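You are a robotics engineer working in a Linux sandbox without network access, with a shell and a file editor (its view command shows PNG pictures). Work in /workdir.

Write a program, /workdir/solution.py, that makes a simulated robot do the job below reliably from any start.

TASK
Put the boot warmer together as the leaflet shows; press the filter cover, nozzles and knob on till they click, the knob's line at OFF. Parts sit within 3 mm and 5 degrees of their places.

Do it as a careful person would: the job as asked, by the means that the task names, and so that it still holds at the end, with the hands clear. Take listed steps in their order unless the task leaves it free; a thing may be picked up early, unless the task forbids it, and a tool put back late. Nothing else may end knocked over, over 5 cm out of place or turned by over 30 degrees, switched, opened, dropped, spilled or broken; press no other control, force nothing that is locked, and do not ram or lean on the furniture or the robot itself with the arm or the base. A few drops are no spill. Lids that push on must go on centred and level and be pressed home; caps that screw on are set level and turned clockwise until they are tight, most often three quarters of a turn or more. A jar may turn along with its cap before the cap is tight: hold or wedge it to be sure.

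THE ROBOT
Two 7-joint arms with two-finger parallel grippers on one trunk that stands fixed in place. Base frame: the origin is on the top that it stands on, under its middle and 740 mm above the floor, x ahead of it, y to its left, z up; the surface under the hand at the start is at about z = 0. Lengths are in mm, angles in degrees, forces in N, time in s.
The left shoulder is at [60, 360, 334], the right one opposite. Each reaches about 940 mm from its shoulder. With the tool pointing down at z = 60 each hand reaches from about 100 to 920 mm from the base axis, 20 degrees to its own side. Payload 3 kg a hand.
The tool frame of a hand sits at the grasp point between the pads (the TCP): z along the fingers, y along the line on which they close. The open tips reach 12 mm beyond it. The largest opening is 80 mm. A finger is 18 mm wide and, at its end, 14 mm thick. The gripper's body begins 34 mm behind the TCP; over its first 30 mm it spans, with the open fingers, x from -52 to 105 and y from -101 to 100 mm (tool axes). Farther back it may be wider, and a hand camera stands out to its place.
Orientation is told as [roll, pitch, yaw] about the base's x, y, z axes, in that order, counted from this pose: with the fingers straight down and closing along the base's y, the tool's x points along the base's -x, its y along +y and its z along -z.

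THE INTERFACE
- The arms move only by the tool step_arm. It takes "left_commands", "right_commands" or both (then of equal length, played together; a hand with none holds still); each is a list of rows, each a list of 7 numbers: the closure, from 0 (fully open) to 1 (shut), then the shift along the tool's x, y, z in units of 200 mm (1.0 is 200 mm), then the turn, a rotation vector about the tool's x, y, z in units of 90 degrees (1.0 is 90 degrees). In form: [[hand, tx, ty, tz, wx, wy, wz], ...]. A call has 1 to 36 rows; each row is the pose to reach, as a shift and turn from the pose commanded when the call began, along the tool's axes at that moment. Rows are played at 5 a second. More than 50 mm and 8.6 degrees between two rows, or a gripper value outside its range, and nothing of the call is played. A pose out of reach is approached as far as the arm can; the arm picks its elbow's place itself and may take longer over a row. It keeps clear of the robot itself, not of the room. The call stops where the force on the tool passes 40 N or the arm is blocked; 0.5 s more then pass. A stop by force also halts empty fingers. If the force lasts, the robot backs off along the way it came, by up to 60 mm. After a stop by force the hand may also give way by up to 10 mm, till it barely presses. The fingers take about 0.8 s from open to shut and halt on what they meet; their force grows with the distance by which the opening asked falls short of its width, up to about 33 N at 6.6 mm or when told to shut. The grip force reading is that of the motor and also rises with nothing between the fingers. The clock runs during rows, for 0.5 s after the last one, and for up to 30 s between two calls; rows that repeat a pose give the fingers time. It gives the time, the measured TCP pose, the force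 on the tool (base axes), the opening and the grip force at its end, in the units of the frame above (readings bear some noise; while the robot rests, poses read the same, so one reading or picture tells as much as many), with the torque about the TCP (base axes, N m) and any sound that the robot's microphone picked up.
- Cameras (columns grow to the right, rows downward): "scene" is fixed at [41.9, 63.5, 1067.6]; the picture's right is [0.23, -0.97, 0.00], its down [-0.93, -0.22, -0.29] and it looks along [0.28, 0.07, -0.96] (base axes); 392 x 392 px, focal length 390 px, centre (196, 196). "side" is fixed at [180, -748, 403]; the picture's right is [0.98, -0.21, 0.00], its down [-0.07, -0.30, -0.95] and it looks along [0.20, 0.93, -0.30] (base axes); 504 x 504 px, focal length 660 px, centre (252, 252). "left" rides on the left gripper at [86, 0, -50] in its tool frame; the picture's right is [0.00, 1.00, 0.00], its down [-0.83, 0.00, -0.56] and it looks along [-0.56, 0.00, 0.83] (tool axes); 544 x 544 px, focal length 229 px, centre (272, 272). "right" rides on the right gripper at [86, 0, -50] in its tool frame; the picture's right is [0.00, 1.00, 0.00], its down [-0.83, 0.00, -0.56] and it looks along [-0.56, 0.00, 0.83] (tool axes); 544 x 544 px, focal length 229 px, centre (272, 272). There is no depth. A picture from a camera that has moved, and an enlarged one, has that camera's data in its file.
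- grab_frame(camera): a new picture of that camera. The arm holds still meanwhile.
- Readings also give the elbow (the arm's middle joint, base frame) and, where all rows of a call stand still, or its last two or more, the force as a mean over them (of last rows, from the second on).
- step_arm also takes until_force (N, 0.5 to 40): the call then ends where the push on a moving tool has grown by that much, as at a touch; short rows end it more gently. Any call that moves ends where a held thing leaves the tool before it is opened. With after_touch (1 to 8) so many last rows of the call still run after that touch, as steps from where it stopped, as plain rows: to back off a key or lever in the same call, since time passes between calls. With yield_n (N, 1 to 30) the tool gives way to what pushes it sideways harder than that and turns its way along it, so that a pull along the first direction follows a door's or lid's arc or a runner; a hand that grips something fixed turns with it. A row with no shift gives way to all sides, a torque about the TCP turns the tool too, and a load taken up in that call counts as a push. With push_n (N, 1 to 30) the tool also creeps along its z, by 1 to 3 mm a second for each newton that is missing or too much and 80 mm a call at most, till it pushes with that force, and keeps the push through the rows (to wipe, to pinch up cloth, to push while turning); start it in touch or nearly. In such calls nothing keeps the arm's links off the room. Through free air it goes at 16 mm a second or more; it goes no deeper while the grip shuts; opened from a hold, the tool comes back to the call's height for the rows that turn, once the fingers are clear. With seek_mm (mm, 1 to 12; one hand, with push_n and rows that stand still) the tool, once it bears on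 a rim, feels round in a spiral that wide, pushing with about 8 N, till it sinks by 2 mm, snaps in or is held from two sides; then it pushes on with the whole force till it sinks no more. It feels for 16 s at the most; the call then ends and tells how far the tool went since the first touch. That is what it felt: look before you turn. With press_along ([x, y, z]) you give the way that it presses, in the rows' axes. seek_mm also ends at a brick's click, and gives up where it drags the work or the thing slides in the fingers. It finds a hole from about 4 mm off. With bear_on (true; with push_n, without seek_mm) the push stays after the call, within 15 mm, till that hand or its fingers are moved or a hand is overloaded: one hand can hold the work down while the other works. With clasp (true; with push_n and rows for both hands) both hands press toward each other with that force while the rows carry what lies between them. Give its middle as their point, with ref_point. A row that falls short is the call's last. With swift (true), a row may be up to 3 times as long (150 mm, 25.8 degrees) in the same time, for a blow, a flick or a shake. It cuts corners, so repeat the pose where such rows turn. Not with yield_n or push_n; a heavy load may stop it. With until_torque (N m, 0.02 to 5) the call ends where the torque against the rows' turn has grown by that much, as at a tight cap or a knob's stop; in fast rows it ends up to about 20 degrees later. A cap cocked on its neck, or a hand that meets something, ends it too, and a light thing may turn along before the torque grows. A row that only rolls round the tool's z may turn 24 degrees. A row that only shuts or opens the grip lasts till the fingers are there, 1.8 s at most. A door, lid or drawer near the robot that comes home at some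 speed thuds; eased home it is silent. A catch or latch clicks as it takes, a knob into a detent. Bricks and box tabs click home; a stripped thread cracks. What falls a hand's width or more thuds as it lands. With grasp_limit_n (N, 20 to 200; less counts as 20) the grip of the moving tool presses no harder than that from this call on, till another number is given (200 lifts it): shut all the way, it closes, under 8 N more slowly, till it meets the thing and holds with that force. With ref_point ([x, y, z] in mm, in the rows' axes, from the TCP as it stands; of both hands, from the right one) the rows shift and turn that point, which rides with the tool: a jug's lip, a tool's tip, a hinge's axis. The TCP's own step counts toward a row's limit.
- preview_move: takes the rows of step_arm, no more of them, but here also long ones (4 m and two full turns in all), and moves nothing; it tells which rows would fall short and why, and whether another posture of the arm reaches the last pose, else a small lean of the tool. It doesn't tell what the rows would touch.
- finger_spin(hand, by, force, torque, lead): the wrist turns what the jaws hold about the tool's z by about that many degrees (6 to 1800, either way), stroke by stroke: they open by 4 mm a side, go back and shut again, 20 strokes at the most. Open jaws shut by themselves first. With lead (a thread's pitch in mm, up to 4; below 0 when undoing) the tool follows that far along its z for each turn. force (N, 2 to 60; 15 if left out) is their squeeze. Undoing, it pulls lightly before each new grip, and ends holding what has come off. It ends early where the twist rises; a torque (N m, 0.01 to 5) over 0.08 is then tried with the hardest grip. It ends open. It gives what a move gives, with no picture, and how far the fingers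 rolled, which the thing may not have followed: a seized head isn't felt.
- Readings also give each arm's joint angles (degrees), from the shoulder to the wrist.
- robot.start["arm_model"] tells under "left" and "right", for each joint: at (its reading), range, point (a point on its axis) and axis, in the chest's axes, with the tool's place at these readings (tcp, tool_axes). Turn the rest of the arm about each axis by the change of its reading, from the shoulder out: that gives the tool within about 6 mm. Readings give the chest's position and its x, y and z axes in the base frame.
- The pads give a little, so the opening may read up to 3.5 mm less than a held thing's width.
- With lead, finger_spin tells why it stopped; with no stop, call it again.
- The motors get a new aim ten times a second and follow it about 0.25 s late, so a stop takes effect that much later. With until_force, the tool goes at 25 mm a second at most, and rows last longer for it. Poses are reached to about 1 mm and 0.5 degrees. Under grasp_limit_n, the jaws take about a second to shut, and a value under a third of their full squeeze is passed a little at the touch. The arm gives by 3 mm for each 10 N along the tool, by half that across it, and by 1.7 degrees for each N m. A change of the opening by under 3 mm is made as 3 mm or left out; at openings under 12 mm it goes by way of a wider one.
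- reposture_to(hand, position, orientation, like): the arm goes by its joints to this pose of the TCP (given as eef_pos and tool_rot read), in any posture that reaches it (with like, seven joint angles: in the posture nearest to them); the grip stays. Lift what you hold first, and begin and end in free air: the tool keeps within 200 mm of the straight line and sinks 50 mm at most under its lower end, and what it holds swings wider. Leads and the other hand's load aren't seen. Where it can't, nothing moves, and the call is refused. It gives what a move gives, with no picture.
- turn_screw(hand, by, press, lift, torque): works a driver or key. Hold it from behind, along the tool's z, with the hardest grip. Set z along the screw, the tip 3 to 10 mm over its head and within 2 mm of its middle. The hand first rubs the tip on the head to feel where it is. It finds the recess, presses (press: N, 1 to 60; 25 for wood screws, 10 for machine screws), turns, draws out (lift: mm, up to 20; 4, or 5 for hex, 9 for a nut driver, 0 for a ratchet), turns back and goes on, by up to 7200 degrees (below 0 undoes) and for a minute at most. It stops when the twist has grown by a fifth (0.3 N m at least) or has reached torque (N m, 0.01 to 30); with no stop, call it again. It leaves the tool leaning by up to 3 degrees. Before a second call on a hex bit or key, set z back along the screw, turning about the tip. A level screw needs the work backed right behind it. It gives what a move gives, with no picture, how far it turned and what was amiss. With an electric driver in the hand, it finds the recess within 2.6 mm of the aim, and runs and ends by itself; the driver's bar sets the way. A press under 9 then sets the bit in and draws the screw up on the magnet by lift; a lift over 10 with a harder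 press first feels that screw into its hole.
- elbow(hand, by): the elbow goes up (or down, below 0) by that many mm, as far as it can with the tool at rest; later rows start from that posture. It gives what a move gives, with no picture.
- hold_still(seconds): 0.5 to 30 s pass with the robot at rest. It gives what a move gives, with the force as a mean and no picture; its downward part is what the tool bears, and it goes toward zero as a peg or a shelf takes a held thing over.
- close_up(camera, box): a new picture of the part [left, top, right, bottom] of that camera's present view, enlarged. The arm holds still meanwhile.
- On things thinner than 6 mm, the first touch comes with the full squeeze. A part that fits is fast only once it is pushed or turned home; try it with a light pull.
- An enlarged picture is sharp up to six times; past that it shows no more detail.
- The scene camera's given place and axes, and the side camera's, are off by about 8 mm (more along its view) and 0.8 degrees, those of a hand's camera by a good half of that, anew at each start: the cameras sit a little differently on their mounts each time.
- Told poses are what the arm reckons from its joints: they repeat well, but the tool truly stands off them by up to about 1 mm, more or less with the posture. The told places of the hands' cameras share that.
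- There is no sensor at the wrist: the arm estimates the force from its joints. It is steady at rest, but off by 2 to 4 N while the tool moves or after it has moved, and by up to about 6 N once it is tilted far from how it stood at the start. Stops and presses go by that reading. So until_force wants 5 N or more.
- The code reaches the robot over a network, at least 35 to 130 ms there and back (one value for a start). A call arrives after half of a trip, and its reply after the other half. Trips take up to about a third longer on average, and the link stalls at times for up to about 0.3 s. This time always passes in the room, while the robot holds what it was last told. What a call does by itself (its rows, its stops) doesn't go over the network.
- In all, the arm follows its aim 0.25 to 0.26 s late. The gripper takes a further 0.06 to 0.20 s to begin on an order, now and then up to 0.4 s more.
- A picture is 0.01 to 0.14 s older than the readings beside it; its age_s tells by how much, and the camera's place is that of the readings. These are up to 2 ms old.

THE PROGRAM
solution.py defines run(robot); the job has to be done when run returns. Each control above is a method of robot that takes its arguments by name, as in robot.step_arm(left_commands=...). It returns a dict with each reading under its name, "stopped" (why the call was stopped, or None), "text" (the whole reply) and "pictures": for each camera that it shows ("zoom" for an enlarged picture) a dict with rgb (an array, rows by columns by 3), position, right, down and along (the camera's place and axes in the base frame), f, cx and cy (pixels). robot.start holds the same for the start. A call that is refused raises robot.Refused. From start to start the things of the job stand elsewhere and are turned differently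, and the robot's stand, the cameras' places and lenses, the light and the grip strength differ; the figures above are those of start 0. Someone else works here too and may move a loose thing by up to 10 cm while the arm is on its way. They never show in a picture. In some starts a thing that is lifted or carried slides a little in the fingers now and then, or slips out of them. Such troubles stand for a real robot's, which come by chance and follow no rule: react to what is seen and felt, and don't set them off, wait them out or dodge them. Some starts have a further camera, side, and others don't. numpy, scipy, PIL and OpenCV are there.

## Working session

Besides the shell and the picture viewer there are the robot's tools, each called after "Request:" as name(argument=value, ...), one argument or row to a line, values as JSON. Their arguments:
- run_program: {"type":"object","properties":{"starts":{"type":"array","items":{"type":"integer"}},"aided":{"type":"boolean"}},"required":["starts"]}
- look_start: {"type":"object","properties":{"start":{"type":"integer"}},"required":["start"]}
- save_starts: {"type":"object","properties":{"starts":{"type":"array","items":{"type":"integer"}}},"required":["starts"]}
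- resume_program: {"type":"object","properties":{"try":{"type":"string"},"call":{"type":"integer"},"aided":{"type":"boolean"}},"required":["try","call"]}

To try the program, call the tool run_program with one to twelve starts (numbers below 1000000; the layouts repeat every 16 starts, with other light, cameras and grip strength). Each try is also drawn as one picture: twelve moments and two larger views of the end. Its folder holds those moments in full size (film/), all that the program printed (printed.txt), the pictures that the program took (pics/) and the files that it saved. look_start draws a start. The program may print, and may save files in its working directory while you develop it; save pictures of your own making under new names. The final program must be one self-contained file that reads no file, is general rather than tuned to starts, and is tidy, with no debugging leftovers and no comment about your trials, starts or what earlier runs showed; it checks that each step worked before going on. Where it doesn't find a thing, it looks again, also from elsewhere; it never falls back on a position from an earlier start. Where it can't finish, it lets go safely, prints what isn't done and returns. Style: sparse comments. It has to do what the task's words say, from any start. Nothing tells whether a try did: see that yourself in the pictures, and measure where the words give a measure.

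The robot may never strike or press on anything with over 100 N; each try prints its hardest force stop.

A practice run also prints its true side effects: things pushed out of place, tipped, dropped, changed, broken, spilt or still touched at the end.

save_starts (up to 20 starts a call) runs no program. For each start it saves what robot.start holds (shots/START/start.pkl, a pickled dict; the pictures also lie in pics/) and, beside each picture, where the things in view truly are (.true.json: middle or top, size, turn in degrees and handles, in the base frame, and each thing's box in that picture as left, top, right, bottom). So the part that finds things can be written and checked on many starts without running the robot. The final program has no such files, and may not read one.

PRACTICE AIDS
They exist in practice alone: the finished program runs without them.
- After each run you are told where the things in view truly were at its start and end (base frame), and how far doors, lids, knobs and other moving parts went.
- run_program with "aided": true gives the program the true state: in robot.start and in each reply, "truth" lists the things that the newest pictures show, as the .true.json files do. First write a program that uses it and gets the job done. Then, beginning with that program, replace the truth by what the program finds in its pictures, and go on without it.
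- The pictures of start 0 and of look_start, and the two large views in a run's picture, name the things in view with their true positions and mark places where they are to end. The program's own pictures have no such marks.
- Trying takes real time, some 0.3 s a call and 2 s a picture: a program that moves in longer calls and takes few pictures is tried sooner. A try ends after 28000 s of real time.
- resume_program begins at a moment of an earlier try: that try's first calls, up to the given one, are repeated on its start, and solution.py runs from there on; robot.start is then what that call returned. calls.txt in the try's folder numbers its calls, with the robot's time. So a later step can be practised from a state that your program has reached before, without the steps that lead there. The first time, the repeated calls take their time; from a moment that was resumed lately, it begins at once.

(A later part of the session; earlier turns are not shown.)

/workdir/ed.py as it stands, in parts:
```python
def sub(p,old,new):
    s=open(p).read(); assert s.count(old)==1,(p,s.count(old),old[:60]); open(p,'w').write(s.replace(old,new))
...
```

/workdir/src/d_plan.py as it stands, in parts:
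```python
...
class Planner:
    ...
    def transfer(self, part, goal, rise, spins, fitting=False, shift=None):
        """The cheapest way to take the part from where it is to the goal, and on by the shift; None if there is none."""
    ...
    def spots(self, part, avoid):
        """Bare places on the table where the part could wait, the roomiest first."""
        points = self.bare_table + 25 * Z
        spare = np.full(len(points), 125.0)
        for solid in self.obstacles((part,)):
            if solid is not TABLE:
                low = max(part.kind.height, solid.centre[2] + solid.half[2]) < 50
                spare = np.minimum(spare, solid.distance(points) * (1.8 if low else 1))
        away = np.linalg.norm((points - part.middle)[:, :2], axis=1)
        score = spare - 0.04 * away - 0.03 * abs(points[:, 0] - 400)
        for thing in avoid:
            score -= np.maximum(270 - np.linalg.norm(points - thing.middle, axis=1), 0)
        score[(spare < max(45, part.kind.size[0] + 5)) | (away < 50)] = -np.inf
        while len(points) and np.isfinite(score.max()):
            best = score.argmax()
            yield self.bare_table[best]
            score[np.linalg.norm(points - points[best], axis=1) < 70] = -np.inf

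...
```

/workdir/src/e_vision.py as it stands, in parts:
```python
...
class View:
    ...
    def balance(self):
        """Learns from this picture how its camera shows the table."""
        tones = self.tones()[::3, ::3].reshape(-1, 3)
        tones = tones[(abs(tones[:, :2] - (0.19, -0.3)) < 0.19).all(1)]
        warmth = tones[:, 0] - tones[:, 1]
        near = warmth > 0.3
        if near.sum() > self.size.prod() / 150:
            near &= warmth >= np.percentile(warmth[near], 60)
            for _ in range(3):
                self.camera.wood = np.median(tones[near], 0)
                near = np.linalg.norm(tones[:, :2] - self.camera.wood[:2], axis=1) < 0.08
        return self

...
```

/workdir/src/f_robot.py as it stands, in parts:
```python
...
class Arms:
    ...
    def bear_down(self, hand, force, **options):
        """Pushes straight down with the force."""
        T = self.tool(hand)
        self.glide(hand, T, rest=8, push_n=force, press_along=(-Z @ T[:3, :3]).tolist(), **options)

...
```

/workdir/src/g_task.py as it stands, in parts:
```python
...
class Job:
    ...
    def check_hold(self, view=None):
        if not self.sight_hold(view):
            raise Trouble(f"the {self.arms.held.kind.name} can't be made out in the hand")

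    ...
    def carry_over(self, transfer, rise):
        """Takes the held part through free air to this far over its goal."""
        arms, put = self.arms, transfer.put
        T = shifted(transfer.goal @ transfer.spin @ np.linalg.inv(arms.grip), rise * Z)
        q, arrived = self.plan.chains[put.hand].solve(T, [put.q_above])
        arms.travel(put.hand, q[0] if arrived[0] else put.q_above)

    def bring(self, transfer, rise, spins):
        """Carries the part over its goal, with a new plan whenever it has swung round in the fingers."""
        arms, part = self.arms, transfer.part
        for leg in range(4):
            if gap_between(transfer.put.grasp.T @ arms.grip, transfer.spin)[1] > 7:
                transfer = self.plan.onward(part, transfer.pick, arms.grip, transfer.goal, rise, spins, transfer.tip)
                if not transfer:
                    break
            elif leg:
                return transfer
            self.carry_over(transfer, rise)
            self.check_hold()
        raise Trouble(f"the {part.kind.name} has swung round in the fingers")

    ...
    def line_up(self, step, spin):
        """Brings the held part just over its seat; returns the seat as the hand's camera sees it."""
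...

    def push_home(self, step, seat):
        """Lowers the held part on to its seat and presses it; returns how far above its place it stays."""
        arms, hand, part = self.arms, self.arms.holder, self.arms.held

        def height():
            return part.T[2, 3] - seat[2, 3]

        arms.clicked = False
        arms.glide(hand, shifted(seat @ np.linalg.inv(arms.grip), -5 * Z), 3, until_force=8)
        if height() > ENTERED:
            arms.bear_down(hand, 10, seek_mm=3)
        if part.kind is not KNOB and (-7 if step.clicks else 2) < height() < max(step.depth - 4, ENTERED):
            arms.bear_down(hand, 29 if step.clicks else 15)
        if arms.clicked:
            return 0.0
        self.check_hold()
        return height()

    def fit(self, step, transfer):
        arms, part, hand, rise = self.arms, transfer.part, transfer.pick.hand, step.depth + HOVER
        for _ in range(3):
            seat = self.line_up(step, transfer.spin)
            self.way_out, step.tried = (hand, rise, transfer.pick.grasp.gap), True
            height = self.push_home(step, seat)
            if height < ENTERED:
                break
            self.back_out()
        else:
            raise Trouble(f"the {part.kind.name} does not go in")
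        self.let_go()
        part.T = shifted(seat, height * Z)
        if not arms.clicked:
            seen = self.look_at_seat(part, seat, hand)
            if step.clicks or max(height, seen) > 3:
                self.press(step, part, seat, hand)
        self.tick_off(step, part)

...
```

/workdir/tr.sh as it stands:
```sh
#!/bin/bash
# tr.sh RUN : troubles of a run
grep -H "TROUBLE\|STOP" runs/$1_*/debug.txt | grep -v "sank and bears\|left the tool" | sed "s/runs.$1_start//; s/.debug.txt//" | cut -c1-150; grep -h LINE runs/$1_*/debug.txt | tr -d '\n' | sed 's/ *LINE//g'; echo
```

```bash
cd /workdir && cp -r src /tmp/src_ctx10_start && cat > /tmp/e1.py <<'EOF'
from ed import *
sub(P, "| (away < 50)] = -np.inf", "| (away < 50) & part.upright] = -np.inf")
sub(G, """        arms, part = self.arms, transfer.part
        for leg in range(4):""", """        arms, part = self.arms, transfer.part
        look = self.sight_hold if part.tumbled else self.check_hold
        for leg in range(4):""")
sub(G, """            self.carry_over(transfer, rise)
            self.check_hold()
""", """            self.carry_over(transfer, rise)
            look()
""")
sub(G, "def push_home(self, step, seat):", "def push_home(self, step, seat, seek):")
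sub(G, "arms.bear_down(hand, 10, seek_mm=3)", "arms.bear_down(hand, 10, seek_mm=seek)")
sub(G, """        for _ in range(3):
            seat = self.line_up(step, transfer.spin)""", """        for seek in (3, 5, 8):
            seat = self.line_up(step, transfer.spin)""")
sub(G, "height = self.push_home(step, seat)", "height = self.push_home(step, seat, seek)")
EOF
PYTHONPATH=/workdir python3 /tmp/e1.py && grep -n "push_home" exp/debug.py; ./build.sh exp/debug.py && echo built; cat exp/debug.py; sed -n 330,660p src/e_vision.py
```

```text
built


# ---- development logging
import time as _time, pickle as _pickle
np.set_printoptions(precision=1, suppress=True, linewidth=260)
_LOG = open('debug.txt', 'w', buffering=1)
def _say(*a): print(*a, file=_LOG)
_N = [0]; _ARMS = []
_print = print
def _say(*a): _print(*a, file=_LOG)
def print(*a):
    _say('PRINT', *a)
    if not str(a[0]).endswith('looking again'): _print(*a)
_call = Arms.call
def _logged(self, control, **k):
    if not _ARMS: _ARMS.append(self)
    _N[0] += 1
    try: r = _call(self, control, **k)
    except Trouble as e: _say(f'#{_N[0]}', e); raise
    h = k.get('hand') or ('left' if 'left_commands' in k else 'right')
    opts = {a: b for a, b in k.items() if not a.endswith('commands') and a not in ('position', 'orientation', 'like', 'hand', 'box', 'press_along')}
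    if control == 'step_arm' or r.get('stopped') or r.get('heard'):
        _say(f"  #{_N[0]} t{r['clock']} {control[:4]} {h[0]}", opts or '', self.tool(h)[:3, 3], 'F', np.array(r[h + '_ft_force']), 'gap', self.gap(h), r[h + '_gripper_force'],
             'touch' if 'as much as was asked' in str(r.get('stopped')) else ('STOP ' + str(r['stopped'])[:110]) if r.get('stopped') else '', ('HEARD ' + str(r['heard'])) if r.get('heard') else '', r.get(f'the {h} tool went since the first touch', ''))
    return r
Arms.call = _logged
def _overlay(view, things, name):
    im = np.ascontiguousarray(np.clip(255 * (view.rgb / 255) ** 0.75, 0, 255).astype(np.uint8))
    for th in things:
        pts = base_rims()[1] if th.kind is BASE else outline(view, th.kind.pieces, th.T, 70)[0]
        for u in view.project(place(th.T, pts)):
            if abs(u).max() < 3000: cv2.circle(im, tuple(((u - .5) * 16).astype(int).tolist()), 14, (255, 255, 0), -1, cv2.LINE_AA, 4)
    cv2.imwrite(f'v{_N[0]:03d}_{name}.jpg', im[..., ::-1])
def _plain(x):
    if isinstance(x, View): return dict(view=cv2.imencode('.jpg', np.uint8(x.rgb), [1, 97, cv2.IMWRITE_JPEG_SAMPLING_FACTOR, 0x111111])[1], told=x.told, f=x.f, centre=x.centre, error=x.camera.error, wood=x.camera.wood, hand=[_plain(s) for s in x.hand], arms=x.arms)
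    if isinstance(x, Solid): return dict(solid=(x.low, x.high, x.round, x.T))
    if isinstance(x, Thing): return dict(thing=x.kind.name, T=x.T, fitted=x.fitted)
    if isinstance(x, (list, tuple)): return [_plain(y) for y in x]
    return x
def _wrap_fit(name):
    f = globals()[name]
    def g(thing, *a, **k):
        views = [x for x in a if isinstance(x, View)] or next(x for x in a if isinstance(x, list))
        if len(views) > 2: return f(thing, *a, **k)
        rec = (name, _plain(thing), [_plain([y for y in x if y is not thing] if isinstance(x, list) else x) for x in a], k)
        T0 = thing.T; r = f(thing, *a, **k)
        rv = Rotation.from_matrix(thing.T[:3, :3] @ T0[:3, :3].T).as_rotvec(degrees=True)
        _say(f'    @{_N[0]} {name} {thing.kind.name} ->', thing.T[:3, 3], 'by', thing.T[:3, 3] - T0[:3, 3], rv, np.round(np.array(r, float), 2).tolist() if r is not None else '')
        tag = f'{name}_{thing.kind.name.split()[-1][:4]}'
        _overlay(views[0], [thing], tag)
        _pickle.dump(rec, open(f'v{_N[0]:03d}_{tag}.pkl', 'wb'))
        return r
    globals()[name] = g
for _n in ('settle', 'settle_base', 'settle_held', 'knob_line', 'which_way_up'): _wrap_fit(_n)
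_next = Planner.next_transfer
def _next_logged(self, step, seat, *a, **k):
    _pickle.dump((_plain(self.things), _plain(self.unseen), self.bare_table, self.q, self.home, self.shunned, step.kind.name, seat), open(f'p{_N[0]:03d}.pkl', 'wb'))
    t0 = _time.process_time(); t = _next(self, step, seat, *a, **k)
    _say(f'== #{_N[0]}', step.kind.name, *((t.part.kind.name, t.part.middle, 'FIT' if t.goal is seat else f'ASIDE {t.goal[:3, 3]} tip {np.degrees(np.arccos(t.tip[2, 2].clip(-1, 1))):.0f}', t.pick.hand, 'tilt', t.pick.grasp.tilt, 'z', round(t.pick.grasp.T[2, 3]), 'cost', round(t.cost)) if t else ['NONE']), round(_time.process_time() - t0), 's')
    return t
Planner.next_transfer = _next_logged
_stock = Job.take_stock
def _stock_logged(self, views, *a, **k):
    _pickle.dump((_plain(views), _plain([self.plan.base] + self.fitted())), open(f'stock{_N[0]:03d}.pkl', 'wb'))
    r = _stock(self, views, *a, **k)
    _say(f'STOCK #{_N[0]}', ' '.join(f"{t.kind.name[:4] if t.kind in TUBES else t.kind.name.split()[-1][:4]}{'' if t.upright else '~'}({','.join(map(str, t.middle.round().astype(int)))})" for t in self.plan.things if not t.fitted))
    return r
Job.take_stock = _stock_logged
_confirm = Job.confirm
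def _confirm_logged(self, part, merit):
    n = _N[0]; r = _confirm(self, part, merit)
    if _N[0] > n: _say('  confirm', part.kind.name, part.middle, round(merit, 2), r)
    return r
Job.confirm = _confirm_logged
_tumbled = settle_tumbled
def settle_tumbled(part, guesses, views, things):
    _pickle.dump((_plain(part), guesses, _plain(views), _plain(things)), open(f'ins{_N[0]:03d}.pkl', 'wb'))
    m = part.middle; r = _tumbled(part, guesses, views, things)
    _say(f'  INSPECT #{_N[0]}', part.kind.name, m, '->', part.middle, 'tilt', round(np.degrees(np.arccos(part.T[2, 2].clip(-1, 1)))), 'share', round(r, 2), len(views), 'views', round(colour_share(part, views, things), 2))
    _overlay(views[0], [part], 'inspect')
    return r
_stays = Job.look_at_seat
def _stays_logged(self, part, seat, hand):
    global adjust
    f = adjust
    def g(thing, *b, **k):
        T0 = thing.T; r = f(thing, *b, **k); _say('    stays', thing.kind.name, thing.T[:3, 3] - seat[:3, 3], np.round(r, 2).tolist(), 'in hand', round((T0 - seat)[2, 3], 1)); return r
    adjust = g
    try: return _stays(self, part, seat, hand)
    finally:
        adjust = f
        if part.kind is KNOB: _say('    LINE', round(gap_between(part.T, seat)[1], 1))
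Job.look_at_seat = _stays_logged
_init = Trouble.__init__
def _trouble(self, *a): _say(f'TROUBLE #{_N[0]}', *a); _init(self, *a)
Trouble.__init__ = _trouble
        riders = [Thing(kind, base.T @ seat) for kind, seat in seats]
        found = in_views(all_edges, views, base, others + riders)(reach)
        for rider, (_, seat) in zip(riders, seats):
            for edges in in_views(all_edges, views, rider, [base, *others, *riders])(reach):
                edges.points = place(seat, edges.points)
                found.append(edges)
        return found

    return adjust(base, measure, slider(base), leeway, (2.5 * leeway[0], 1.5, 1, 0.7))


def settle_held(part, tool, gap, view, things):
    """Fits how the part sits between the pads: they let it slide in their plane and turn about their line."""
    before, best = part.T, (-1.0, part.T)
    squash = np.diag([1, (gap + 1) / part.kind.size[0] if part.kind.soft else 1, 1, 1])
    firm, loose = (1.5, 1.2, 1.2, 0.5), (6, 1.2, 6, 7)
    guesses = [(0, 0, firm, 0), *((sink, 0, firm, 0.04 + 0.008 * abs(sink)) for sink in (4, -4, 8, -8, 12, 16, 20, 24)),
               (0, 0, loose, 0.2 if part.kind is LONG_TUBE else 0.12)]
    if part.kind in TUBES:
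        guesses += [(0, side * swing, loose, 0.22) for swing in range(8, 81, 8) for side in (-1, 1)]
    for sink, swing, leeway, handicap in guesses:
        grip = pose(R=turn(Y, swing)) @ np.linalg.inv(tool) @ shifted(before, -sink * Z)

        def move(offsets):
            part.T = tool @ nudge(np.r_[offsets[:3], 0, offsets[3], 0]) @ squash @ grip

        if best[0] + handicap < 0.97:
            share, _ = adjust(part, in_views(held_edges, [view], part, things), move, leeway, (2.5 * leeway[0], 2, 1.2, 0.8))
            if share - handicap > best[0]:
                best = share - handicap, part.T @ np.linalg.inv(squash @ grip) @ grip
    share, part.T = best
    if part.kind.soft and gap_between(part.T, before)[0] < 4:   # squeezed foam shows its place less well than it was taken
        part.T = before
    return share


def colour_share(thing, views, things):
    """How much of what the views show of the thing has its colour."""
    points, colours = place(thing.T, 0.8 * thing.kind.shell + 0.2 * thing.kind.middle), []
    for view in views:
        pixels = view.project(points[view.shows(points, solids_of(things, thing))]).astype(int)
        colours += list(view.labels[pixels[:, 1], pixels[:, 0]] == LABEL[thing.kind.colour])
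    return sum(colours) / max(len(colours), 12)


def knob_line(knob, view):
    """Turns the knob's frame so that its y runs along the white line on its top; False if none shows."""
    steps = np.arange(-13.5, 13.6, 0.15)
    top = np.stack(np.meshgrid(steps, steps, KNOB.height), -1)[:, :, 0]
    inside = (np.hypot(top[..., 0], top[..., 1]) < 13.5) & view.shows(place(knob.T, top), [])
    if inside.mean() < 0.4:
        return False
    red = np.float32(sample(view.tones()[..., 0], view.project(place(knob.T, top))))
    red[~inside] = np.median(red[inside])
    pale = cv2.morphologyEx(red, cv2.MORPH_BLACKHAT, cv2.getStructuringElement(cv2.MORPH_ELLIPSE, (35, 35))) * inside
    _, patches = cv2.connectedComponents(np.uint8(pale > 0.55 * pale.max()))
    line = top[patches == patches.flat[pale.argmax()]][:, :2]
    if pale.max() < 0.12 or len(line) < 300:
        return False
    spreads, axes = np.linalg.eigh(np.cov(line.T))
    way = axes[:, 1] * np.sign(axes[:, 1] @ line.mean(0))
    if spreads[1] < 5 * spreads[0] or way @ unit(line.mean(0)) < 0.93:
        return False
    knob.T = knob.T @ pose(R=turn(Z, np.degrees(np.arctan2(way[1], way[0])) - 90))
    return True


def which_way_up(part, views, things):
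    """Flips the part's frame so that its signs lie where the views show them; in doubt, toward upright."""
    def evidence(T):
        total = 3 * T[2, 2]
        for view in views:
            slips = skin((-1.2, -1.2, -1.2), (1.2, 1.2, 1.2), 0.8)[:, None]
            for image, points, ways, _ in shown_marks(view, T, part.kind.signs, solids_of(things, part)):
                light, dark = (sample(image, view.project(place(T, points + slips + side * ways))) for side in (1, -1))
                total += (np.tanh((light - dark) / 0.15) - 0.35).sum(1).max()
        return total

    part.T = max((part.T @ flip for flip in part.kind.flips()), key=evidence)


def settle_tumbled(part, guesses, views, things):
    """Fits the pose of a part that may lie in any attitude, from each of the guesses; returns the best share."""
    kind = part.kind

    def fit(T, reaches):
        middle = place(T, kind.middle)[0]

        def move(offsets):
            part.T = shifted(nudge(offsets) @ shifted(T, -middle), middle)

        return adjust(part, in_views(all_edges, views, part, things), move, [8] * 3 + [20] * 3, reaches)[0], part.T

    fits = sorted((fit(T, (8, 5, 3, 2)) for T in guesses), key=lambda entry: -entry[0])
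    share, part.T = max((fit(T @ flip, (4, 2, 1.2, 0.8)) for _, T in fits[:3] for flip in kind.flips()), key=lambda entry: entry[0])
    if kind is not NOZZLE:
        which_way_up(part, views, things)
    free, flat = part.T, kind.resting(kind.level(part.T[:3, :3]))
    if gap_between(flat, free)[1] < 15:
        lift = part.middle - place(flat, kind.middle)[0]
        part.T = shifted(flat, lift * (1, 1, lift[2] > 4))
        leeway = (2, 2, 5, 2)[:3 + (lift[2] > 4)]
        if adjust(part, in_views(all_edges, views, part, things), slider(part), leeway, (4, 2, 1.2, 0.8))[0] < share - 0.1:
            part.T = free
    return share


def calibrate(base, views):
    """Fits the base's place together with how the cameras of the views sit on their mounts."""
    cameras = list(dict.fromkeys(view.camera for view in views))

    def stage(measure, reaches, T, errors):
        base.T = T
        slide = slider(base)

        def move(offsets):
            slide(offsets[:3])
            for camera, error in zip(cameras, errors + offsets[3:].reshape(-1, 6)):
                camera.error = error

        leeway = np.array([30, 30, 5] + [5, 5, 8, 0.5, 0.5, 0.5] * len(cameras))
        share = adjust(base, in_views(measure, views, base, []), move, leeway, reaches, np.r_[0, 0, 0, errors.ravel()])[0]
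        return share, base.T, np.array([camera.error for camera in cameras])

    _, T, errors = stage(outline_edges, (30, 18, 10, 5, 3, 3), base.T, np.array([camera.error for camera in cameras]))
    flips = [stage(mark_edges, (3, 2, 1.5), T @ pose(R=turn(Z, flip)), errors) for flip in (0, 180)]
    return stage(mark_edges, (1.5, 1, 1, 1), *max(flips, key=lambda fit: fit[0])[1:])[0]


# ---------------------------------------------------------------- finding things

CELL = 4.0
GRID = np.stack(np.meshgrid(np.arange(-40, 740, CELL), np.arange(-800, 1100, CELL), 0.0), -1)[:, :, 0]


def cells(points):
    return (points[..., :2] - GRID[0, 0, :2]) / CELL


def footprint(points, shape=GRID.shape[:2]):
    mask = np.zeros(shape, np.uint8)
    return cv2.fillConvexPoly(mask, cv2.convexHull(np.int32(np.round(16 * points))), 1, shift=4)


def grown(mask, by):
    size = 2 * round(abs(by) / CELL) + 1
    disc = cv2.getStructuringElement(cv2.MORPH_ELLIPSE, (size, size))
    return (cv2.dilate if by > 0 else cv2.erode)(np.uint8(mask), disc) > 0


def mean_over(image, mask):
    return cv2.filter2D(np.float32(image), -1, np.float32(mask) / max(mask.sum(), 1), borderType=cv2.BORDER_CONSTANT)


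def fill(volume, kind, start):
    """How well the kind's shape can take up the high values near the start, and no more; then the poses that do best."""
    def mean_at(T, points):
        spots = (place(T, points) - GRID[0, 0])[..., ::-1] / CELL
        return map_coordinates(volume, np.moveaxis(spots, -1, 0), order=1, cval=-1).mean(-1)

    shell, random = kind.shell - kind.middle, np.random.default_rng(0)
    poses = np.array([pose(start, R) for R in Rotation.random(40, random).as_matrix()])
    for spread in np.geomspace(1, 0.15, 12) * kind.size.max() / 8:
        shifts, spins = random.normal(0, spread, (2, len(poses), 30, 3)) * (np.arange(30) > 0)[:, None]
        trials = shifted(np.repeat(poses[:, None], 30, 1), shifts)
        trials[..., :3, :3] = turn(spins.reshape(-1, 3), 1).reshape(-1, 30, 3, 3) @ trials[..., :3, :3]
        poses = trials[np.arange(len(poses)), mean_at(trials, shell - 2 * np.sign(shell)).argmax(1)]
    scores = mean_at(poses, 0.7 * shell) - np.maximum(mean_at(poses, shell + 12 * np.sign(shell)) + 0.5, 0)
    return scores.max(), poses[np.argsort(-scores)[:24]] @ pose(-kind.middle)


class Chart:
    """What a set of views says about the space over the table, leaving out what known things account for."""

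    def __init__(self, views, fixtures=()):
        self.views, self.labels = views, [view.labels.copy() for view in views]
        self.rays = [view.coarse_rays() for view in views]
        self.things = []
        self.wood = (self.layers(0.0) == LABEL["wood"]).any(0)
        patches = cv2.findNonZero(np.uint8(grown(grown(self.wood, -12), 12)))
        self.table = footprint(patches[:, 0]) > 0 if patches is not None else self.wood
        self.ground = self.wood | ~self.table
        for view, rays, labels in zip(views, self.rays, self.labels):
            eye = view.T[:3, 3]
            spots = cells(eye - rays * eye[2] / np.minimum(rays[..., 2:], -1e-3))
            floor = view.enlarged(sample(np.float32(self.table), np.clip(spots, -1, 1e4) + 0.5) < 0.5)
            labels[floor & (labels == LABEL["white"])] = LABEL["hidden"]
        self.fixtures = [solid for solid in fixtures if solid is not TABLE]
        self.account_for(self.fixtures, PALETTE.keys() - {"wood"})
        for solid in self.fixtures:
            self.ground |= solid.distance(GRID + 60 * Z) < 25

    def layers(self, z):
        """The label that each view shows for each cell at this height."""
        return np.array([view.over_grid(labels, z, LABEL["hidden"])[0] for view, labels in zip(self.views, self.labels)])

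    def account_for(self, solids, colours):
        for view, rays, labels in zip(self.views, self.rays, self.labels):
            mask = view.enlarged(covered(view.T[:3, 3], rays, solids, 2.0))
            labels[mask & np.isin(labels, [LABEL[colour] for colour in colours])] = LABEL["hidden"]

    def add(self, thing):
        self.things.append(thing)
        self.account_for(thing.solids, {LEAFLET: PALETTE, BOARD: []}.get(thing.kind, [thing.kind.colour]))
        self.ground |= grown(footprint(cells(place(thing.T, np.vstack(thing.kind.pieces)))), 8)

    def votes(self, colour, z):
        """From 1 where all views show the colour at this height, to -1 where all see through to the table."""
        worth = np.zeros(len(LABEL), np.float32)
        worth[[LABEL["wood"], LABEL["brown"]]] = -1
        worth[LABEL[colour]] = 1
        layers = self.layers(z)
        return worth[layers].sum(0) / np.maximum((layers != LABEL["hidden"]).sum(0), min(3, len(layers)))

    def floors(self, kind):
        on_board = np.zeros_like(self.wood)
        for board in [thing for thing in self.things if thing.kind is BOARD and kind in KIT]:
            on_board = board.solids[0].distance(GRID + 8 * Z) < 1
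            yield BOARD.height, on_board
        yield 0.0, self.table & ~on_board

    def candidates(self, kind, stances, bias):
        """The poses, each a stance shifted over the table or the peg board, that fit the views best."""
        votes, found = functools.lru_cache(None)(lambda z: self.votes(kind.colour, z)), []
        for stance in stances:
            solid, points = kind.solids[0].at(stance), place(stance, np.vstack(kind.pieces))
            top = kind.height if kind is LEAFLET else 2 * solid.centre[2]
            half = int(abs(points[:, :2]).max() / CELL) + 5
            steps = np.arange(-half, half + 1) * CELL
            patch = np.stack(np.meshgrid(steps, steps, 0.0), -1)[:, :, 0]
            heights = np.round(top * np.array([0.3, 0.7] if top < 70 else [0.12, 0.37, 0.62, 0.87]))
            foot = footprint(points[:, :2] / CELL + half, patch.shape[:2]) > 0
            around = mean_over(self.ground, grown(foot, 12) & ~grown(foot, 4)) - 1 + bias
            if kind not in KIT:
                around += 0.3 - mean_over(self.wood, foot & ~grown(foot, -12))
            for floor, allowed in self.floors(kind):
                inside = [mean_over(votes(z + floor), solid.distance(patch + z * Z) < -2) for z in heights]
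                score = np.where(allowed, np.mean(inside, 0) + around, -1)
                for _ in range(5):
                    cell = np.unravel_index(score.argmax(), score.shape)
                    found.append((score[cell], shifted(stance, GRID[cell] + floor * Z)))
                    cv2.circle(score, tuple(map(int, cell[::-1])), 7, -1, -1)
        return sorted(found, key=lambda entry: -entry[0])

    def find(self, kind, stances, least, bias=0.0, confirm=lambda thing, merit: True):
        """Adds the confirmed thing of this kind whose colour and edges show best; None if there is none."""
        solids, found = solids_of(self.things), []
        for score, T in self.candidates(kind, stances, bias):
            thing = Thing(kind, T)
            known = any(np.linalg.norm(thing.middle - t.middle) < min(kind.size.min(), 32) and thing.upright == t.upright
                        for _, t in found)
            if score > least and len(found) < 5 and not known and room(place(T[None], kind.shell), solids)[0] > -7:
                found.append((score + settle(thing, self.views, self.things, 7 if kind in KIT else 14)[0], thing))
                least = max(least, score - 0.35)
        for merit, thing in sorted(found, key=lambda entry: -entry[0]):
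            if confirm(thing, merit):
                self.add(thing)
                return thing
        return None

    def keep(self, part):
        """Adds a part that was found before if the views still show it there."""
        if (room(part.middle[None, None], solids_of(self.things))[0] > 0
                and settle(part, self.views, self.things, 3)[0] > (0.33 if part.kind in TUBES else 0.52)
                and colour_share(part, self.views, self.things) > 0.55):
            self.add(part)

    def lacks(self, kind):
        return sum(thing.kind is kind for thing in self.things) < KIT[kind]

    def volume(self, kind):
        """For the space over the table, from 1 where all views that see it show the kind's colour, to -1 where none does."""
        heights, solids = np.arange(0, 200, CELL), self.fixtures + solids_of(self.things)
        total, count = np.zeros((2, len(heights), *GRID.shape[:2]), np.float32)
        for view, rays, labels in zip(self.views, self.rays, self.labels):
            known = np.float32(np.min([solid.entry(view.T[:3, 3], rays) for solid in solids], 0))
            alike = view.labels == LABEL[kind.colour]
            worth = np.float32(np.where(alike, labels != LABEL["hidden"], -1.0 * (view.labels != LABEL["hidden"])))
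            for level, z in enumerate(heights):
                votes, depth = view.over_grid(worth, z, 0)
                votes *= depth < view.over_grid(known, z, 0)[0] + 3
                total[level] += votes
                count[level] += votes != 0
        return (total - 1) / (count + 1)

    def heaps(self, kind, bias):
        """For the places where the kind's colour is left over, the best first: poses in any attitude that fill them."""
        volume, found = self.volume(kind), []
        width = int(0.7 * kind.size.min() / CELL)
        cores = uniform_filter(volume, width) - 0.5 * uniform_filter(volume, 4 * width) + bias
        for _ in range(8):
            z, y, x = cell = np.unravel_index(cores.argmax(), cores.shape)
            cores[tuple(slice(max(k - 10, 0), k + 11) for k in cell)] = -np.inf
            score, poses = fill(volume, kind, GRID[y, x] + CELL * z * Z)
            if score + bias[y, x] > 0.1:
                found.append((score + bias[y, x], poses))
        found.sort(key=lambda entry: -entry[0])
        middles = [place(poses[0], kind.middle) for _, poses in found]
        return [poses for k, (_, poses) in enumerate(found)
                if all(np.linalg.norm(middles[k] - other) > kind.size.min() for other in middles[:k])]

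    def clutter(self):
        """Boxes round whatever else hides the table."""
        holes = grown(grown(~self.ground, 4), -4)
        count, patches, boxes, _ = cv2.connectedComponentsWithStats(np.uint8(grown(grown(holes, -8), 8)))
        heights = np.zeros(GRID.shape[:2])
        for z in np.arange(12.0, 289, 12):
            heights[(heights == z - 12) & ~(self.layers(z) == LABEL["wood"]).any(0)] = z
        return [Solid(GRID[y, x] - (2, 2, 0), GRID[y + h - 1, x + w - 1] + (2, 2, 6 + np.percentile(heights[patches == k], 97)))
                for k, (x, y, w, h, _) in enumerate(boxes) if k]


def stances(kind, yaws, R=np.eye(3)):
    return [kind.resting(turn(Z, yaw) @ R) for yaw in yaws]


def usual_stances(kind):
    if kind is LEAFLET:
        return [pose(R=turn(Z, yaw)) for yaw in range(-120, -59, 3)]
    upright = stances(kind, (0,) if kind.round else range(0, 90 if kind is BOARD else 180, 6 if kind is BASE else 15))
    return upright + stances(kind, range(0, 180, 9), turn(Y, 90)) if kind in TUBES else upright
```

Request:
run_program(
  starts=[71,73,77,68,70,72,74,75],
)

```text
start 71: the program ran to its end; ended at 727 s after 511 calls; force stops 0; side effects: none; picture: runs/042_start71/film.png
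truly, at the start (base frame, mm): warmer base middle [359.0, 115.0, 43.0], turned -90.0 degrees; long tube middle [325.0, 379.0, 32.0], turned -93.0 degrees; long tube middle [481.0, 47.0, 80.0], turned 112.0 degrees; short tube middle [155.0, 254.0, 50.0], turned 163.0 degrees; short tube middle [503.0, 448.0, 50.0], turned 48.0 degrees; charcoal cartridge middle [251.0, 422.0, 21.0], turned 68.0 degrees; charcoal cartridge middle [481.0, 205.0, 21.0], turned 110.0 degrees; air filter middle [206.0, 148.0, 12.0], turned -108.0 degrees; nozzle middle [278.0, -92.0, 21.0], turned -99.0 degrees; nozzle middle [152.0, -147.0, 21.0], turned -163.0 degrees; nozzle middle [466.0, -98.0, 21.0], turned -20.0 degrees; nozzle middle [352.0, -188.0, 21.0], turned -170.0 degrees; filter cover middle [144.0, 12.0, 14.0], turned -115.0 degrees; timer knob middle [68.0, 57.0, 10.0], turned 73.0 degrees; leaflet middle [621.0, 125.0, 133.0], turned -90.0 degrees; peg board middle [378.0, 380.0, 18.0], turned -90.0 degrees
truly, at the end (base frame, mm): warmer base middle [395.0, 89.0, 43.0], turned -81.0 degrees; long tube middle [428.0, 140.0, 142.0], turned 118.0 degrees; long tube middle [414.0, 229.0, 142.0], turned 136.0 degrees; short tube middle [457.0, -37.0, 112.0], turned 143.0 degrees; short tube middle [442.0, 51.0, 112.0], turned -2.0 degrees; charcoal cartridge middle [366.0, 12.0, 83.0], turned -81.0 degrees; charcoal cartridge middle [344.0, 154.0, 83.0], turned 99.0 degrees; air filter middle [354.0, 82.0, 74.0], turned -90.0 degrees; nozzle middle [428.0, 140.0, 229.0], turned -13.0 degrees; nozzle middle [442.0, 51.0, 169.0], turned -138.0 degrees; nozzle middle [414.0, 229.0, 229.0], turned 93.0 degrees; nozzle middle [457.0, -37.0, 169.0], turned -160.0 degrees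; filter cover middle [354.0, 83.0, 76.0], turned -75.0 degrees; timer knob middle [376.0, -48.0, 73.0], turned -81.0 degrees

start 73: the program ran to its end; ended at 849 s after 597 calls; force stops 0; side effects: none; picture: runs/042_start73/film.png
truly, at the start (base frame, mm): warmer base middle [360.0, 315.0, 43.0], turned -90.0 degrees; long tube middle [475.0, 510.0, 80.0], turned -103.0 degrees; long tube middle [188.0, 483.0, 80.0], turned 74.0 degrees; short tube middle [156.0, 591.0, 50.0], turned 18.0 degrees; short tube middle [225.0, 541.0, 16.0], turned 89.0 degrees; charcoal cartridge middle [597.0, 628.0, 21.0], turned 167.0 degrees; charcoal cartridge middle [489.0, 675.0, 21.0], turned -24.0 degrees; air filter middle [217.0, 393.0, 12.0], turned -170.0 degrees; nozzle middle [367.0, 86.0, 21.0], turned -14.0 degrees; nozzle middle [416.0, -23.0, 21.0], turned -176.0 degrees; nozzle middle [459.0, 98.0, 21.0], turned -124.0 degrees; nozzle middle [531.0, 66.0, 21.0], turned -168.0 degrees; filter cover middle [184.0, 258.0, 14.0], turned -123.0 degrees; timer knob middle [157.0, 140.0, 10.0], turned -108.0 degrees; leaflet middle [619.0, 339.0, 133.0], turned -89.0 degrees; small gear middle [358.0, -123.0, 10.0], turned -79.0 degrees
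truly, at the end (base frame, mm): warmer base middle [395.0, 307.0, 43.0], turned -100.0 degrees; long tube middle [459.0, 433.0, 142.0], turned -113.0 degrees; long tube middle [443.0, 344.0, 142.0], turned 5.0 degrees; short tube middle [427.0, 256.0, 112.0], turned -82.0 degrees; short tube middle [412.0, 167.0, 112.0], turned 50.0 degrees; charcoal cartridge middle [342.0, 243.0, 83.0], turned 80.0 degrees; charcoal cartridge middle [367.0, 385.0, 83.0], turned 80.0 degrees; air filter middle [355.0, 314.0, 74.0], turned -164.0 degrees; nozzle middle [443.0, 344.0, 229.0], turned -26.0 degrees; nozzle middle [412.0, 167.0, 169.0], turned -141.0 degrees; nozzle middle [459.0, 433.0, 229.0], turned -14.0 degrees; nozzle middle [427.0, 256.0, 169.0], turned -133.0 degrees; filter cover middle [354.0, 314.0, 76.0], turned -177.0 degrees; timer knob middle [331.0, 184.0, 73.0], turned -100.0 degrees

start 77: the program ran to its end; ended at 750 s after 520 calls; force stops 0; side effects: none; picture: runs/042_start77/film.png
truly, at the start (base frame, mm): warmer base middle [360.0, 115.0, 43.0], turned -90.0 degrees; long tube middle [192.0, 251.0, 80.0], turned 106.0 degrees; long tube middle [456.0, 414.0, 80.0], turned 145.0 degrees; short tube middle [245.0, 295.0, 16.0], turned 118.0 degrees; short tube middle [353.0, 478.0, 50.0], turned 97.0 degrees; charcoal cartridge middle [468.0, 317.0, 21.0], turned 82.0 degrees; charcoal cartridge middle [203.0, 347.0, 21.0], turned 152.0 degrees; air filter middle [218.0, 106.0, 12.0], turned 35.0 degrees; nozzle middle [221.0, -81.0, 21.0], turned 36.0 degrees; nozzle middle [283.0, -217.0, 21.0], turned 26.0 degrees; nozzle middle [409.0, -110.0, 21.0], turned -58.0 degrees; nozzle middle [375.0, -191.0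, 21.0], turned -116.0 degrees; filter cover middle [181.0, -5.0, 14.0], turned -89.0 degrees; timer knob middle [139.0, -78.0, 10.0], turned -66.0 degrees; leaflet middle [620.0, 114.0, 133.0], turned -89.0 degrees; peg board middle [375.0, 359.0, 18.0], turned -89.0 degrees
truly, at the end (base frame, mm): warmer base middle [394.0, 111.0, 43.0], turned -98.0 degrees; long tube middle [441.0, 150.0, 142.0], turned 82.0 degrees; long tube middle [454.0, 239.0, 142.0], turned 122.0 degrees; short tube middle [415.0, -29.0, 112.0], turned -31.0 degrees; short tube middle [428.0, 60.0, 112.0], turned 29.0 degrees; charcoal cartridge middle [363.0, 188.0, 83.0], turned 82.0 degrees; charcoal cartridge middle [342.0, 46.0, 83.0], turned -98.0 degrees; air filter middle [352.0, 117.0, 74.0], turned 21.0 degrees; nozzle middle [428.0, 60.0, 169.0], turned 73.0 degrees; nozzle middle [415.0, -29.0, 169.0], turned 47.0 degrees; nozzle middle [454.0, 239.0, 229.0], turned -112.0 degrees; nozzle middle [441.0, 150.0, 229.0], turned -97.0 degrees; filter cover middle [353.0, 117.0, 76.0], turned -112.0 degrees; timer knob middle [334.0, -14.0, 73.0], turned -99.0 degrees

start 68: the program ran to its end; ended at 1638 s after 1160 calls; force stops 0; side effects: none; picture: runs/042_start68/film.png
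truly, at the start (base frame, mm): warmer base middle [371.0, 233.0, 43.0], turned -91.0 degrees; long tube middle [167.0, 440.0, 80.0], turned 10.0 degrees; long tube middle [352.0, 582.0, 80.0], turned 124.0 degrees; short tube middle [244.0, 377.0, 50.0], turned -100.0 degrees; short tube middle [240.0, 439.0, 50.0], turned -67.0 degrees; charcoal cartridge middle [530.0, 552.0, 21.0], turned -110.0 degrees; charcoal cartridge middle [253.0, 516.0, 21.0], turned -158.0 degrees; air filter middle [183.0, 247.0, 12.0], turned 27.0 degrees; nozzle middle [324.0, 1.0, 21.0], turned 81.0 degrees; nozzle middle [297.0, -110.0, 21.0], turned 78.0 degrees; nozzle middle [407.0, 5.0, 21.0], turned 36.0 degrees; nozzle middle [496.0, -109.0, 21.0], turned -96.0 degrees; filter cover middle [166.0, 159.0, 14.0], turned 17.0 degrees; timer knob middle [150.0, 65.0, 10.0], turned 161.0 degrees; leaflet middle [584.0, 273.0, 133.0], turned -87.0 degrees
truly, at the end (base frame, mm): warmer base middle [371.0, 233.0, 43.0], turned -91.0 degrees; long tube middle [412.0, 278.0, 142.0], turned -95.0 degrees; long tube middle [413.0, 368.0, 142.0], turned 93.0 degrees; short tube middle [411.0, 188.0, 112.0], turned -101.0 degrees; short tube middle [410.0, 98.0, 112.0], turned -54.0 degrees; charcoal cartridge middle [331.0, 306.0, 83.0], turned 89.0 degrees; charcoal cartridge middle [329.0, 162.0, 83.0], turned 89.0 degrees; air filter middle [329.0, 233.0, 74.0], turned 19.0 degrees; nozzle middle [412.0, 278.0, 229.0], turned 83.0 degrees; nozzle middle [411.0, 188.0, 169.0], turned 91.0 degrees; nozzle middle [413.0, 368.0, 229.0], turned 4.0 degrees; nozzle middle [410.0, 98.0, 169.0], turned -52.0 degrees; filter cover middle [330.0, 234.0, 76.0], turned 16.0 degrees;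 timer knob middle [328.0, 102.0, 73.0], turned -88.0 degrees

start 70: the program ran to its end; ended at 852 s after 571 calls; force stops 0; side effects: none; picture: runs/042_start70/film.png
truly, at the start (base frame, mm): warmer base middle [350.0, 396.0, 43.0], turned -88.0 degrees; long tube middle [485.0, 451.0, 80.0], turned -66.0 degrees; long tube middle [199.0, 416.0, 80.0], turned -144.0 degrees; short tube middle [441.0, 763.0, 50.0], turned 175.0 degrees; short tube middle [407.0, 647.0, 50.0], turned 13.0 degrees; charcoal cartridge middle [212.0, 700.0, 21.0], turned 80.0 degrees; charcoal cartridge middle [197.0, 592.0, 21.0], turned 24.0 degrees; air filter middle [103.0, 577.0, 12.0], turned -1.0 degrees; nozzle middle [226.0, 182.0, 21.0], turned -117.0 degrees; nozzle middle [339.0, 53.0, 21.0], turned 51.0 degrees; nozzle middle [376.0, 175.0, 21.0], turned -95.0 degrees; nozzle middle [536.0, 108.0, 21.0], turned 42.0 degrees; filter cover middle [125.0, 220.0, 14.0], turned 85.0 degrees; timer knob middle [207.0, 83.0, 10.0], turned 178.0 degrees; large gear middle [408.0, -97.0, 23.0], turned -76.0 degrees; small gear middle [358.0, -23.0, 10.0], turned -79.0 degrees
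truly, at the end (base frame, mm): warmer base middle [382.0, 420.0, 43.0], turned -78.0 degrees; long tube middle [393.0, 560.0, 142.0], turned -54.0 degrees; long tube middle [412.0, 472.0, 142.0], turned -164.0 degrees; short tube middle [431.0, 384.0, 112.0], turned 171.0 degrees; short tube middle [450.0, 296.0, 112.0], turned -34.0 degrees; charcoal cartridge middle [326.0, 482.0, 83.0], turned 102.0 degrees; charcoal cartridge middle [356.0, 341.0, 83.0], turned -78.0 degrees; air filter middle [341.0, 411.0, 74.0], turned -87.0 degrees; nozzle middle [393.0, 560.0, 229.0], turned -33.0 degrees; nozzle middle [431.0, 384.0, 169.0], turned 63.0 degrees; nozzle middle [412.0, 472.0, 229.0], turned -23.0 degrees; nozzle middle [450.0, 296.0, 169.0], turned 99.0 degrees; filter cover middle [341.0, 411.0, 76.0], turned 98.0 degrees; timer knob middle [369.0, 282.0, 73.0], turned -77.0 degrees

start 72: the program ran to its end; ended at 1203 s after 816 calls; force stops 0; side effects: none; picture: runs/042_start72/film.png
truly, at the start (base frame, mm): warmer base middle [408.0, 124.0, 43.0], turned -91.0 degrees; long tube middle [266.0, 344.0, 80.0], turned 48.0 degrees; long tube middle [233.0, 189.0, 80.0], turned -94.0 degrees; short tube middle [282.0, 483.0, 50.0], turned -100.0 degrees; short tube middle [253.0, 411.0, 50.0], turned -118.0 degrees; charcoal cartridge middle [540.0, 437.0, 21.0], turned -158.0 degrees; charcoal cartridge middle [199.0, 272.0, 21.0], turned 19.0 degrees; air filter middle [125.0, 171.0, 12.0], turned 59.0 degrees; nozzle middle [225.0, -126.0, 21.0], turned 140.0 degrees; nozzle middle [271.0, -209.0, 21.0], turned -73.0 degrees; nozzle middle [362.0, -103.0, 21.0], turned -44.0 degrees; nozzle middle [404.0, -250.0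, 21.0], turned -137.0 degrees; filter cover middle [219.0, 49.0, 14.0], turned 131.0 degrees; timer knob middle [175.0, -59.0, 10.0], turned 175.0 degrees; peg board middle [378.0, 380.0, 18.0], turned -90.0 degrees; leaflet middle [609.0, 112.0, 133.0], turned -89.0 degrees
truly, at the end (base frame, mm): warmer base middle [408.0, 123.0, 43.0], turned -91.0 degrees; long tube middle [449.0, 167.0, 142.0], turned 45.0 degrees; long tube middle [452.0, 257.0, 142.0], turned -128.0 degrees; short tube middle [448.0, 77.0, 112.0], turned -160.0 degrees; short tube middle [446.0, -12.0, 112.0], turned 136.0 degrees; charcoal cartridge middle [368.0, 196.0, 83.0], turned 90.0 degrees; charcoal cartridge middle [365.0, 52.0, 83.0], turned 89.0 degrees; air filter middle [366.0, 124.0, 74.0], turned -40.0 degrees; nozzle middle [449.0, 167.0, 229.0], turned 177.0 degrees; nozzle middle [448.0, 77.0, 169.0], turned -45.0 degrees; nozzle middle [403.0, 174.0, 82.0], turned -110.0 degrees; nozzle middle [446.0, -12.0, 169.0], turned -109.0 degrees; filter cover middle [367.0, 124.0, 76.0], turned 144.0 degrees; timer knob middle [364.0, -8.0, 73.0], turned -92.0 degrees
stopped: no nozzle can be found and reached
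not fitted: nozzle

start 74: the program ran to its end; ended at 886 s after 612 calls; force stops 0; side effects: none; picture: runs/042_start74/film.png
truly, at the start (base frame, mm): warmer base middle [360.0, 315.0, 43.0], turned -90.0 degrees; long tube middle [125.0, 469.0, 80.0], turned 172.0 degrees; long tube middle [162.0, 541.0, 80.0], turned -1.0 degrees; short tube middle [478.0, 373.0, 50.0], turned -28.0 degrees; short tube middle [206.0, 617.0, 50.0], turned 170.0 degrees; charcoal cartridge middle [181.0, 478.0, 21.0], turned -155.0 degrees; charcoal cartridge middle [121.0, 228.0, 21.0], turned 101.0 degrees; air filter middle [207.0, 335.0, 12.0], turned -46.0 degrees; nozzle middle [382.0, 83.0, 21.0], turned 113.0 degrees; nozzle middle [350.0, -22.0, 21.0], turned -51.0 degrees; nozzle middle [455.0, 89.0, 21.0], turned 85.0 degrees; nozzle middle [471.0, 15.0, 21.0], turned -153.0 degrees; filter cover middle [214.0, 171.0, 14.0], turned -131.0 degrees; timer knob middle [186.0, 72.0, 10.0], turned 157.0 degrees; leaflet middle [620.0, 324.0, 133.0], turned -89.0 degrees; small gear middle [358.0, -123.0, 10.0], turned -79.0 degrees
truly, at the end (base frame, mm): warmer base middle [427.0, 300.0, 43.0], turned -92.0 degrees; long tube middle [469.0, 344.0, 142.0], turned 50.0 degrees; long tube middle [472.0, 433.0, 142.0], turned -33.0 degrees; short tube middle [463.0, 163.0, 112.0], turned -75.0 degrees; short tube middle [466.0, 254.0, 112.0], turned 78.0 degrees; charcoal cartridge middle [383.0, 229.0, 83.0], turned 88.0 degrees; charcoal cartridge middle [388.0, 373.0, 83.0], turned -92.0 degrees; air filter middle [386.0, 301.0, 74.0], turned -100.0 degrees; nozzle middle [469.0, 344.0, 229.0], turned 156.0 degrees; nozzle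 middle [463.0, 163.0, 169.0], turned -23.0 degrees; nozzle middle [472.0, 433.0, 229.0], turned 8.0 degrees; nozzle middle [466.0, 254.0, 169.0], turned -155.0 degrees; filter cover middle [385.0, 301.0, 76.0], turned -163.0 degrees; timer knob middle [381.0, 169.0, 73.0], turned -93.0 degrees

start 75: the program ran to its end; ended at 677 s after 491 calls; force stops 0; side effects: none; picture: runs/042_start75/film.png
truly, at the start (base frame, mm): warmer base middle [352.0, 211.0, 43.0], turned -93.0 degrees; long tube middle [329.0, 491.0, 96.0], turned 27.0 degrees; long tube middle [485.0, 182.0, 80.0], turned -80.0 degrees; short tube middle [480.0, 502.0, 50.0], turned -105.0 degrees; short tube middle [485.0, 380.0, 50.0], turned 43.0 degrees; charcoal cartridge middle [268.0, 474.0, 21.0], turned -135.0 degrees; charcoal cartridge middle [96.0, 193.0, 21.0], turned 119.0 degrees; air filter middle [208.0, 295.0, 12.0], turned -62.0 degrees; nozzle middle [303.0, -55.0, 21.0], turned -62.0 degrees; nozzle middle [285.0, -163.0, 21.0], turned 87.0 degrees; nozzle middle [431.0, -51.0, 21.0], turned -125.0 degrees; nozzle middle [429.0, -187.0, 21.0], turned -124.0 degrees; filter cover middle [168.0, 108.0, 14.0], turned 46.0 degrees; timer knob middle [212.0, -104.0, 10.0], turned -107.0 degrees; leaflet middle [617.0, 215.0, 133.0], turned -90.0 degrees; peg board middle [378.0, 480.0, 18.0], turned -90.0 degrees
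truly, at the end (base frame, mm): warmer base middle [393.0, 205.0, 43.0], turned -102.0 degrees; long tube middle [442.0, 241.0, 142.0], turned -151.0 degrees; long tube middle [461.0, 329.0, 142.0], turned -62.0 degrees; short tube middle [423.0, 153.0, 112.0], turned -102.0 degrees; short tube middle [404.0, 65.0, 112.0], turned -13.0 degrees; charcoal cartridge middle [338.0, 143.0, 83.0], turned 78.0 degrees; charcoal cartridge middle [367.0, 284.0, 83.0], turned 78.0 degrees; air filter middle [353.0, 214.0, 74.0], turned -112.0 degrees; nozzle middle [404.0, 65.0, 169.0], turned -43.0 degrees; nozzle middle [423.0, 153.0, 169.0], turned 105.0 degrees; nozzle middle [461.0, 329.0, 229.0], turned -77.0 degrees; nozzle middle [442.0, 241.0, 229.0], turned -31.0 degrees; filter cover middle [352.0, 214.0, 76.0], turned -26.0 degrees; timer knob middle [325.0, 85.0, 73.0], turned -100.0 degrees
```

```bash
cd /workdir && ./tr.sh 042; echo; grep -nE "^(STOCK|TROUBLE|==|  INSPECT|PRINT|#)" runs/042_start72/debug.txt | cut -c1-260 | tail -50
```

```text
68:TROUBLE #230 the timer knob has slipped out of the hand
68:TROUBLE #410 the timer knob has slipped out of the hand
68:TROUBLE #697 the right hand did not arrive: it fell short
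70:TROUBLE #111 the filter cover seems to have been moved
72:TROUBLE #461 the nozzle has slipped out of the hand
72:TROUBLE #536 no nozzle can be found and reached
72:TROUBLE #592 no nozzle can be found and reached
72:TROUBLE #646 no nozzle can be found and reached
72:TROUBLE #701 no nozzle can be found and reached
72:TROUBLE #757 no nozzle can be found and reached
72:TROUBLE #812 no nozzle can be found and reached
73:TROUBLE #474 the nozzle seems to have been moved
74:TROUBLE #97 the warmer base seems to have been moved
 2.3 0.2 0.4 1.0 0.5 1.2 2.3 0.2

7:STOCK #58 base(407,124,43) leaf(584,112,132) boar(379,381,8) nozz(225,-125,21) nozz(271,-208,21) nozz(362,-102,21) nozz(404,-249,21) filt(125,173,12) cart(541,439,21) cart(200,274,21) knob(175,-59,10) long(267,346,80) long(233,191,80) cove(218,50,14) shor(25
8:== #58 air filter air filter [124.9 173.2  12. ] FIT right tilt 0 z 28 cost 10 4 s
34:== #90 filter cover filter cover [218.4  50.3  14. ] FIT right tilt 0 z 21 cost 4 0 s
60:== #114 charcoal cartridge charcoal cartridge [541.4 438.5  21. ] FIT left tilt 15 z 44 cost 9 2 s
84:== #148 charcoal cartridge long tube [233.  190.7  80. ] ASIDE [ 560. -240.    0.] tip 0 right tilt 0 z 144 cost 4 6 s
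102:== #171 charcoal cartridge charcoal cartridge [200.  273.7  21. ] FIT right tilt -15 z 35 cost 19 2 s
128:== #200 timer knob timer knob [175.2 -59.   10. ] FIT left tilt 0 z 23 cost 6 1 s
167:== #238 long tube long tube [ 560.1 -239.7   80. ] FIT left tilt 0 z 144 cost 2 2 s
190:== #267 long tube long tube [266.5 346.   80. ] FIT right tilt 0 z 144 cost 3 0 s
216:== #297 short tube short tube [282.5 484.8  50. ] FIT left tilt 30 z 84 cost 6 4 s
240:== #331 short tube short tube [252.9 412.   50. ] FIT right tilt -15 z 84 cost 7 2 s
263:== #365 nozzle nozzle [ 404.  -248.5   21. ] FIT right tilt 0 z 26 cost 3 3 s
287:== #389 nozzle nozzle [ 270.6 -207.9   21. ] FIT left tilt 0 z 26 cost 4 2 s
311:== #417 nozzle nozzle [ 225.1 -124.9   21. ] FIT left tilt 0 z 26 cost 3 3 s
335:== #442 nozzle nozzle [ 362.5 -102.2   21. ] FIT right tilt 0 z 32 cost 8 3 s
346:TROUBLE #461 the nozzle has slipped out of the hand
347:#461 the nozzle has slipped out of the hand
348:PRINT the nozzle has slipped out of the hand; looking again
349:  INSPECT #536 nozzle [404.5 174.6  88. ] -> [403.6 174.3  83.7] tilt 166 share 0.83 3 views 0.98
350:STOCK #536 base(407,124,43) leaf(585,112,132) boar(379,381,8) nozz~(404,174,84)
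351:== #536 nozzle NONE 10 s
352:TROUBLE #536 no nozzle can be found and reached
353:PRINT no nozzle can be found and reached; looking again
354:STOCK #592 base(407,124,43) leaf(584,112,132) boar(379,381,8) nozz~(404,175,84)
355:== #592 nozzle NONE 10 s
356:TROUBLE #592 no nozzle can be found and reached
357:PRINT no nozzle can be found and reached; looking again
358:STOCK #646 base(407,124,43) leaf(584,112,132) boar(379,381,8) nozz~(404,175,84)
359:== #646 nozzle NONE 12 s
360:TROUBLE #646 no nozzle can be found and reached
361:PRINT no nozzle can be found and reached; looking again
362:STOCK #701 base(407,124,43) leaf(584,112,132) boar(379,381,8) nozz~(404,175,84)
363:== #701 nozzle NONE 11 s
364:TROUBLE #701 no nozzle can be found and reached
365:PRINT no nozzle can be found and reached; looking again
366:STOCK #757 base(407,124,43) leaf(585,112,132) boar(379,381,8) nozz~(404,175,84)
367:== #757 nozzle NONE 10 s
368:TROUBLE #757 no nozzle can be found and reached
369:PRINT no nozzle can be found and reached; looking again
370:STOCK #812 base(407,124,43) leaf(585,112,132) boar(379,381,8) nozz~(404,175,84)
371:== #812 nozzle NONE 11 s
372:TROUBLE #812 no nozzle can be found and reached
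373:PRINT stopped: no nozzle can be found and reached
374:PRINT not fitted: nozzle
```

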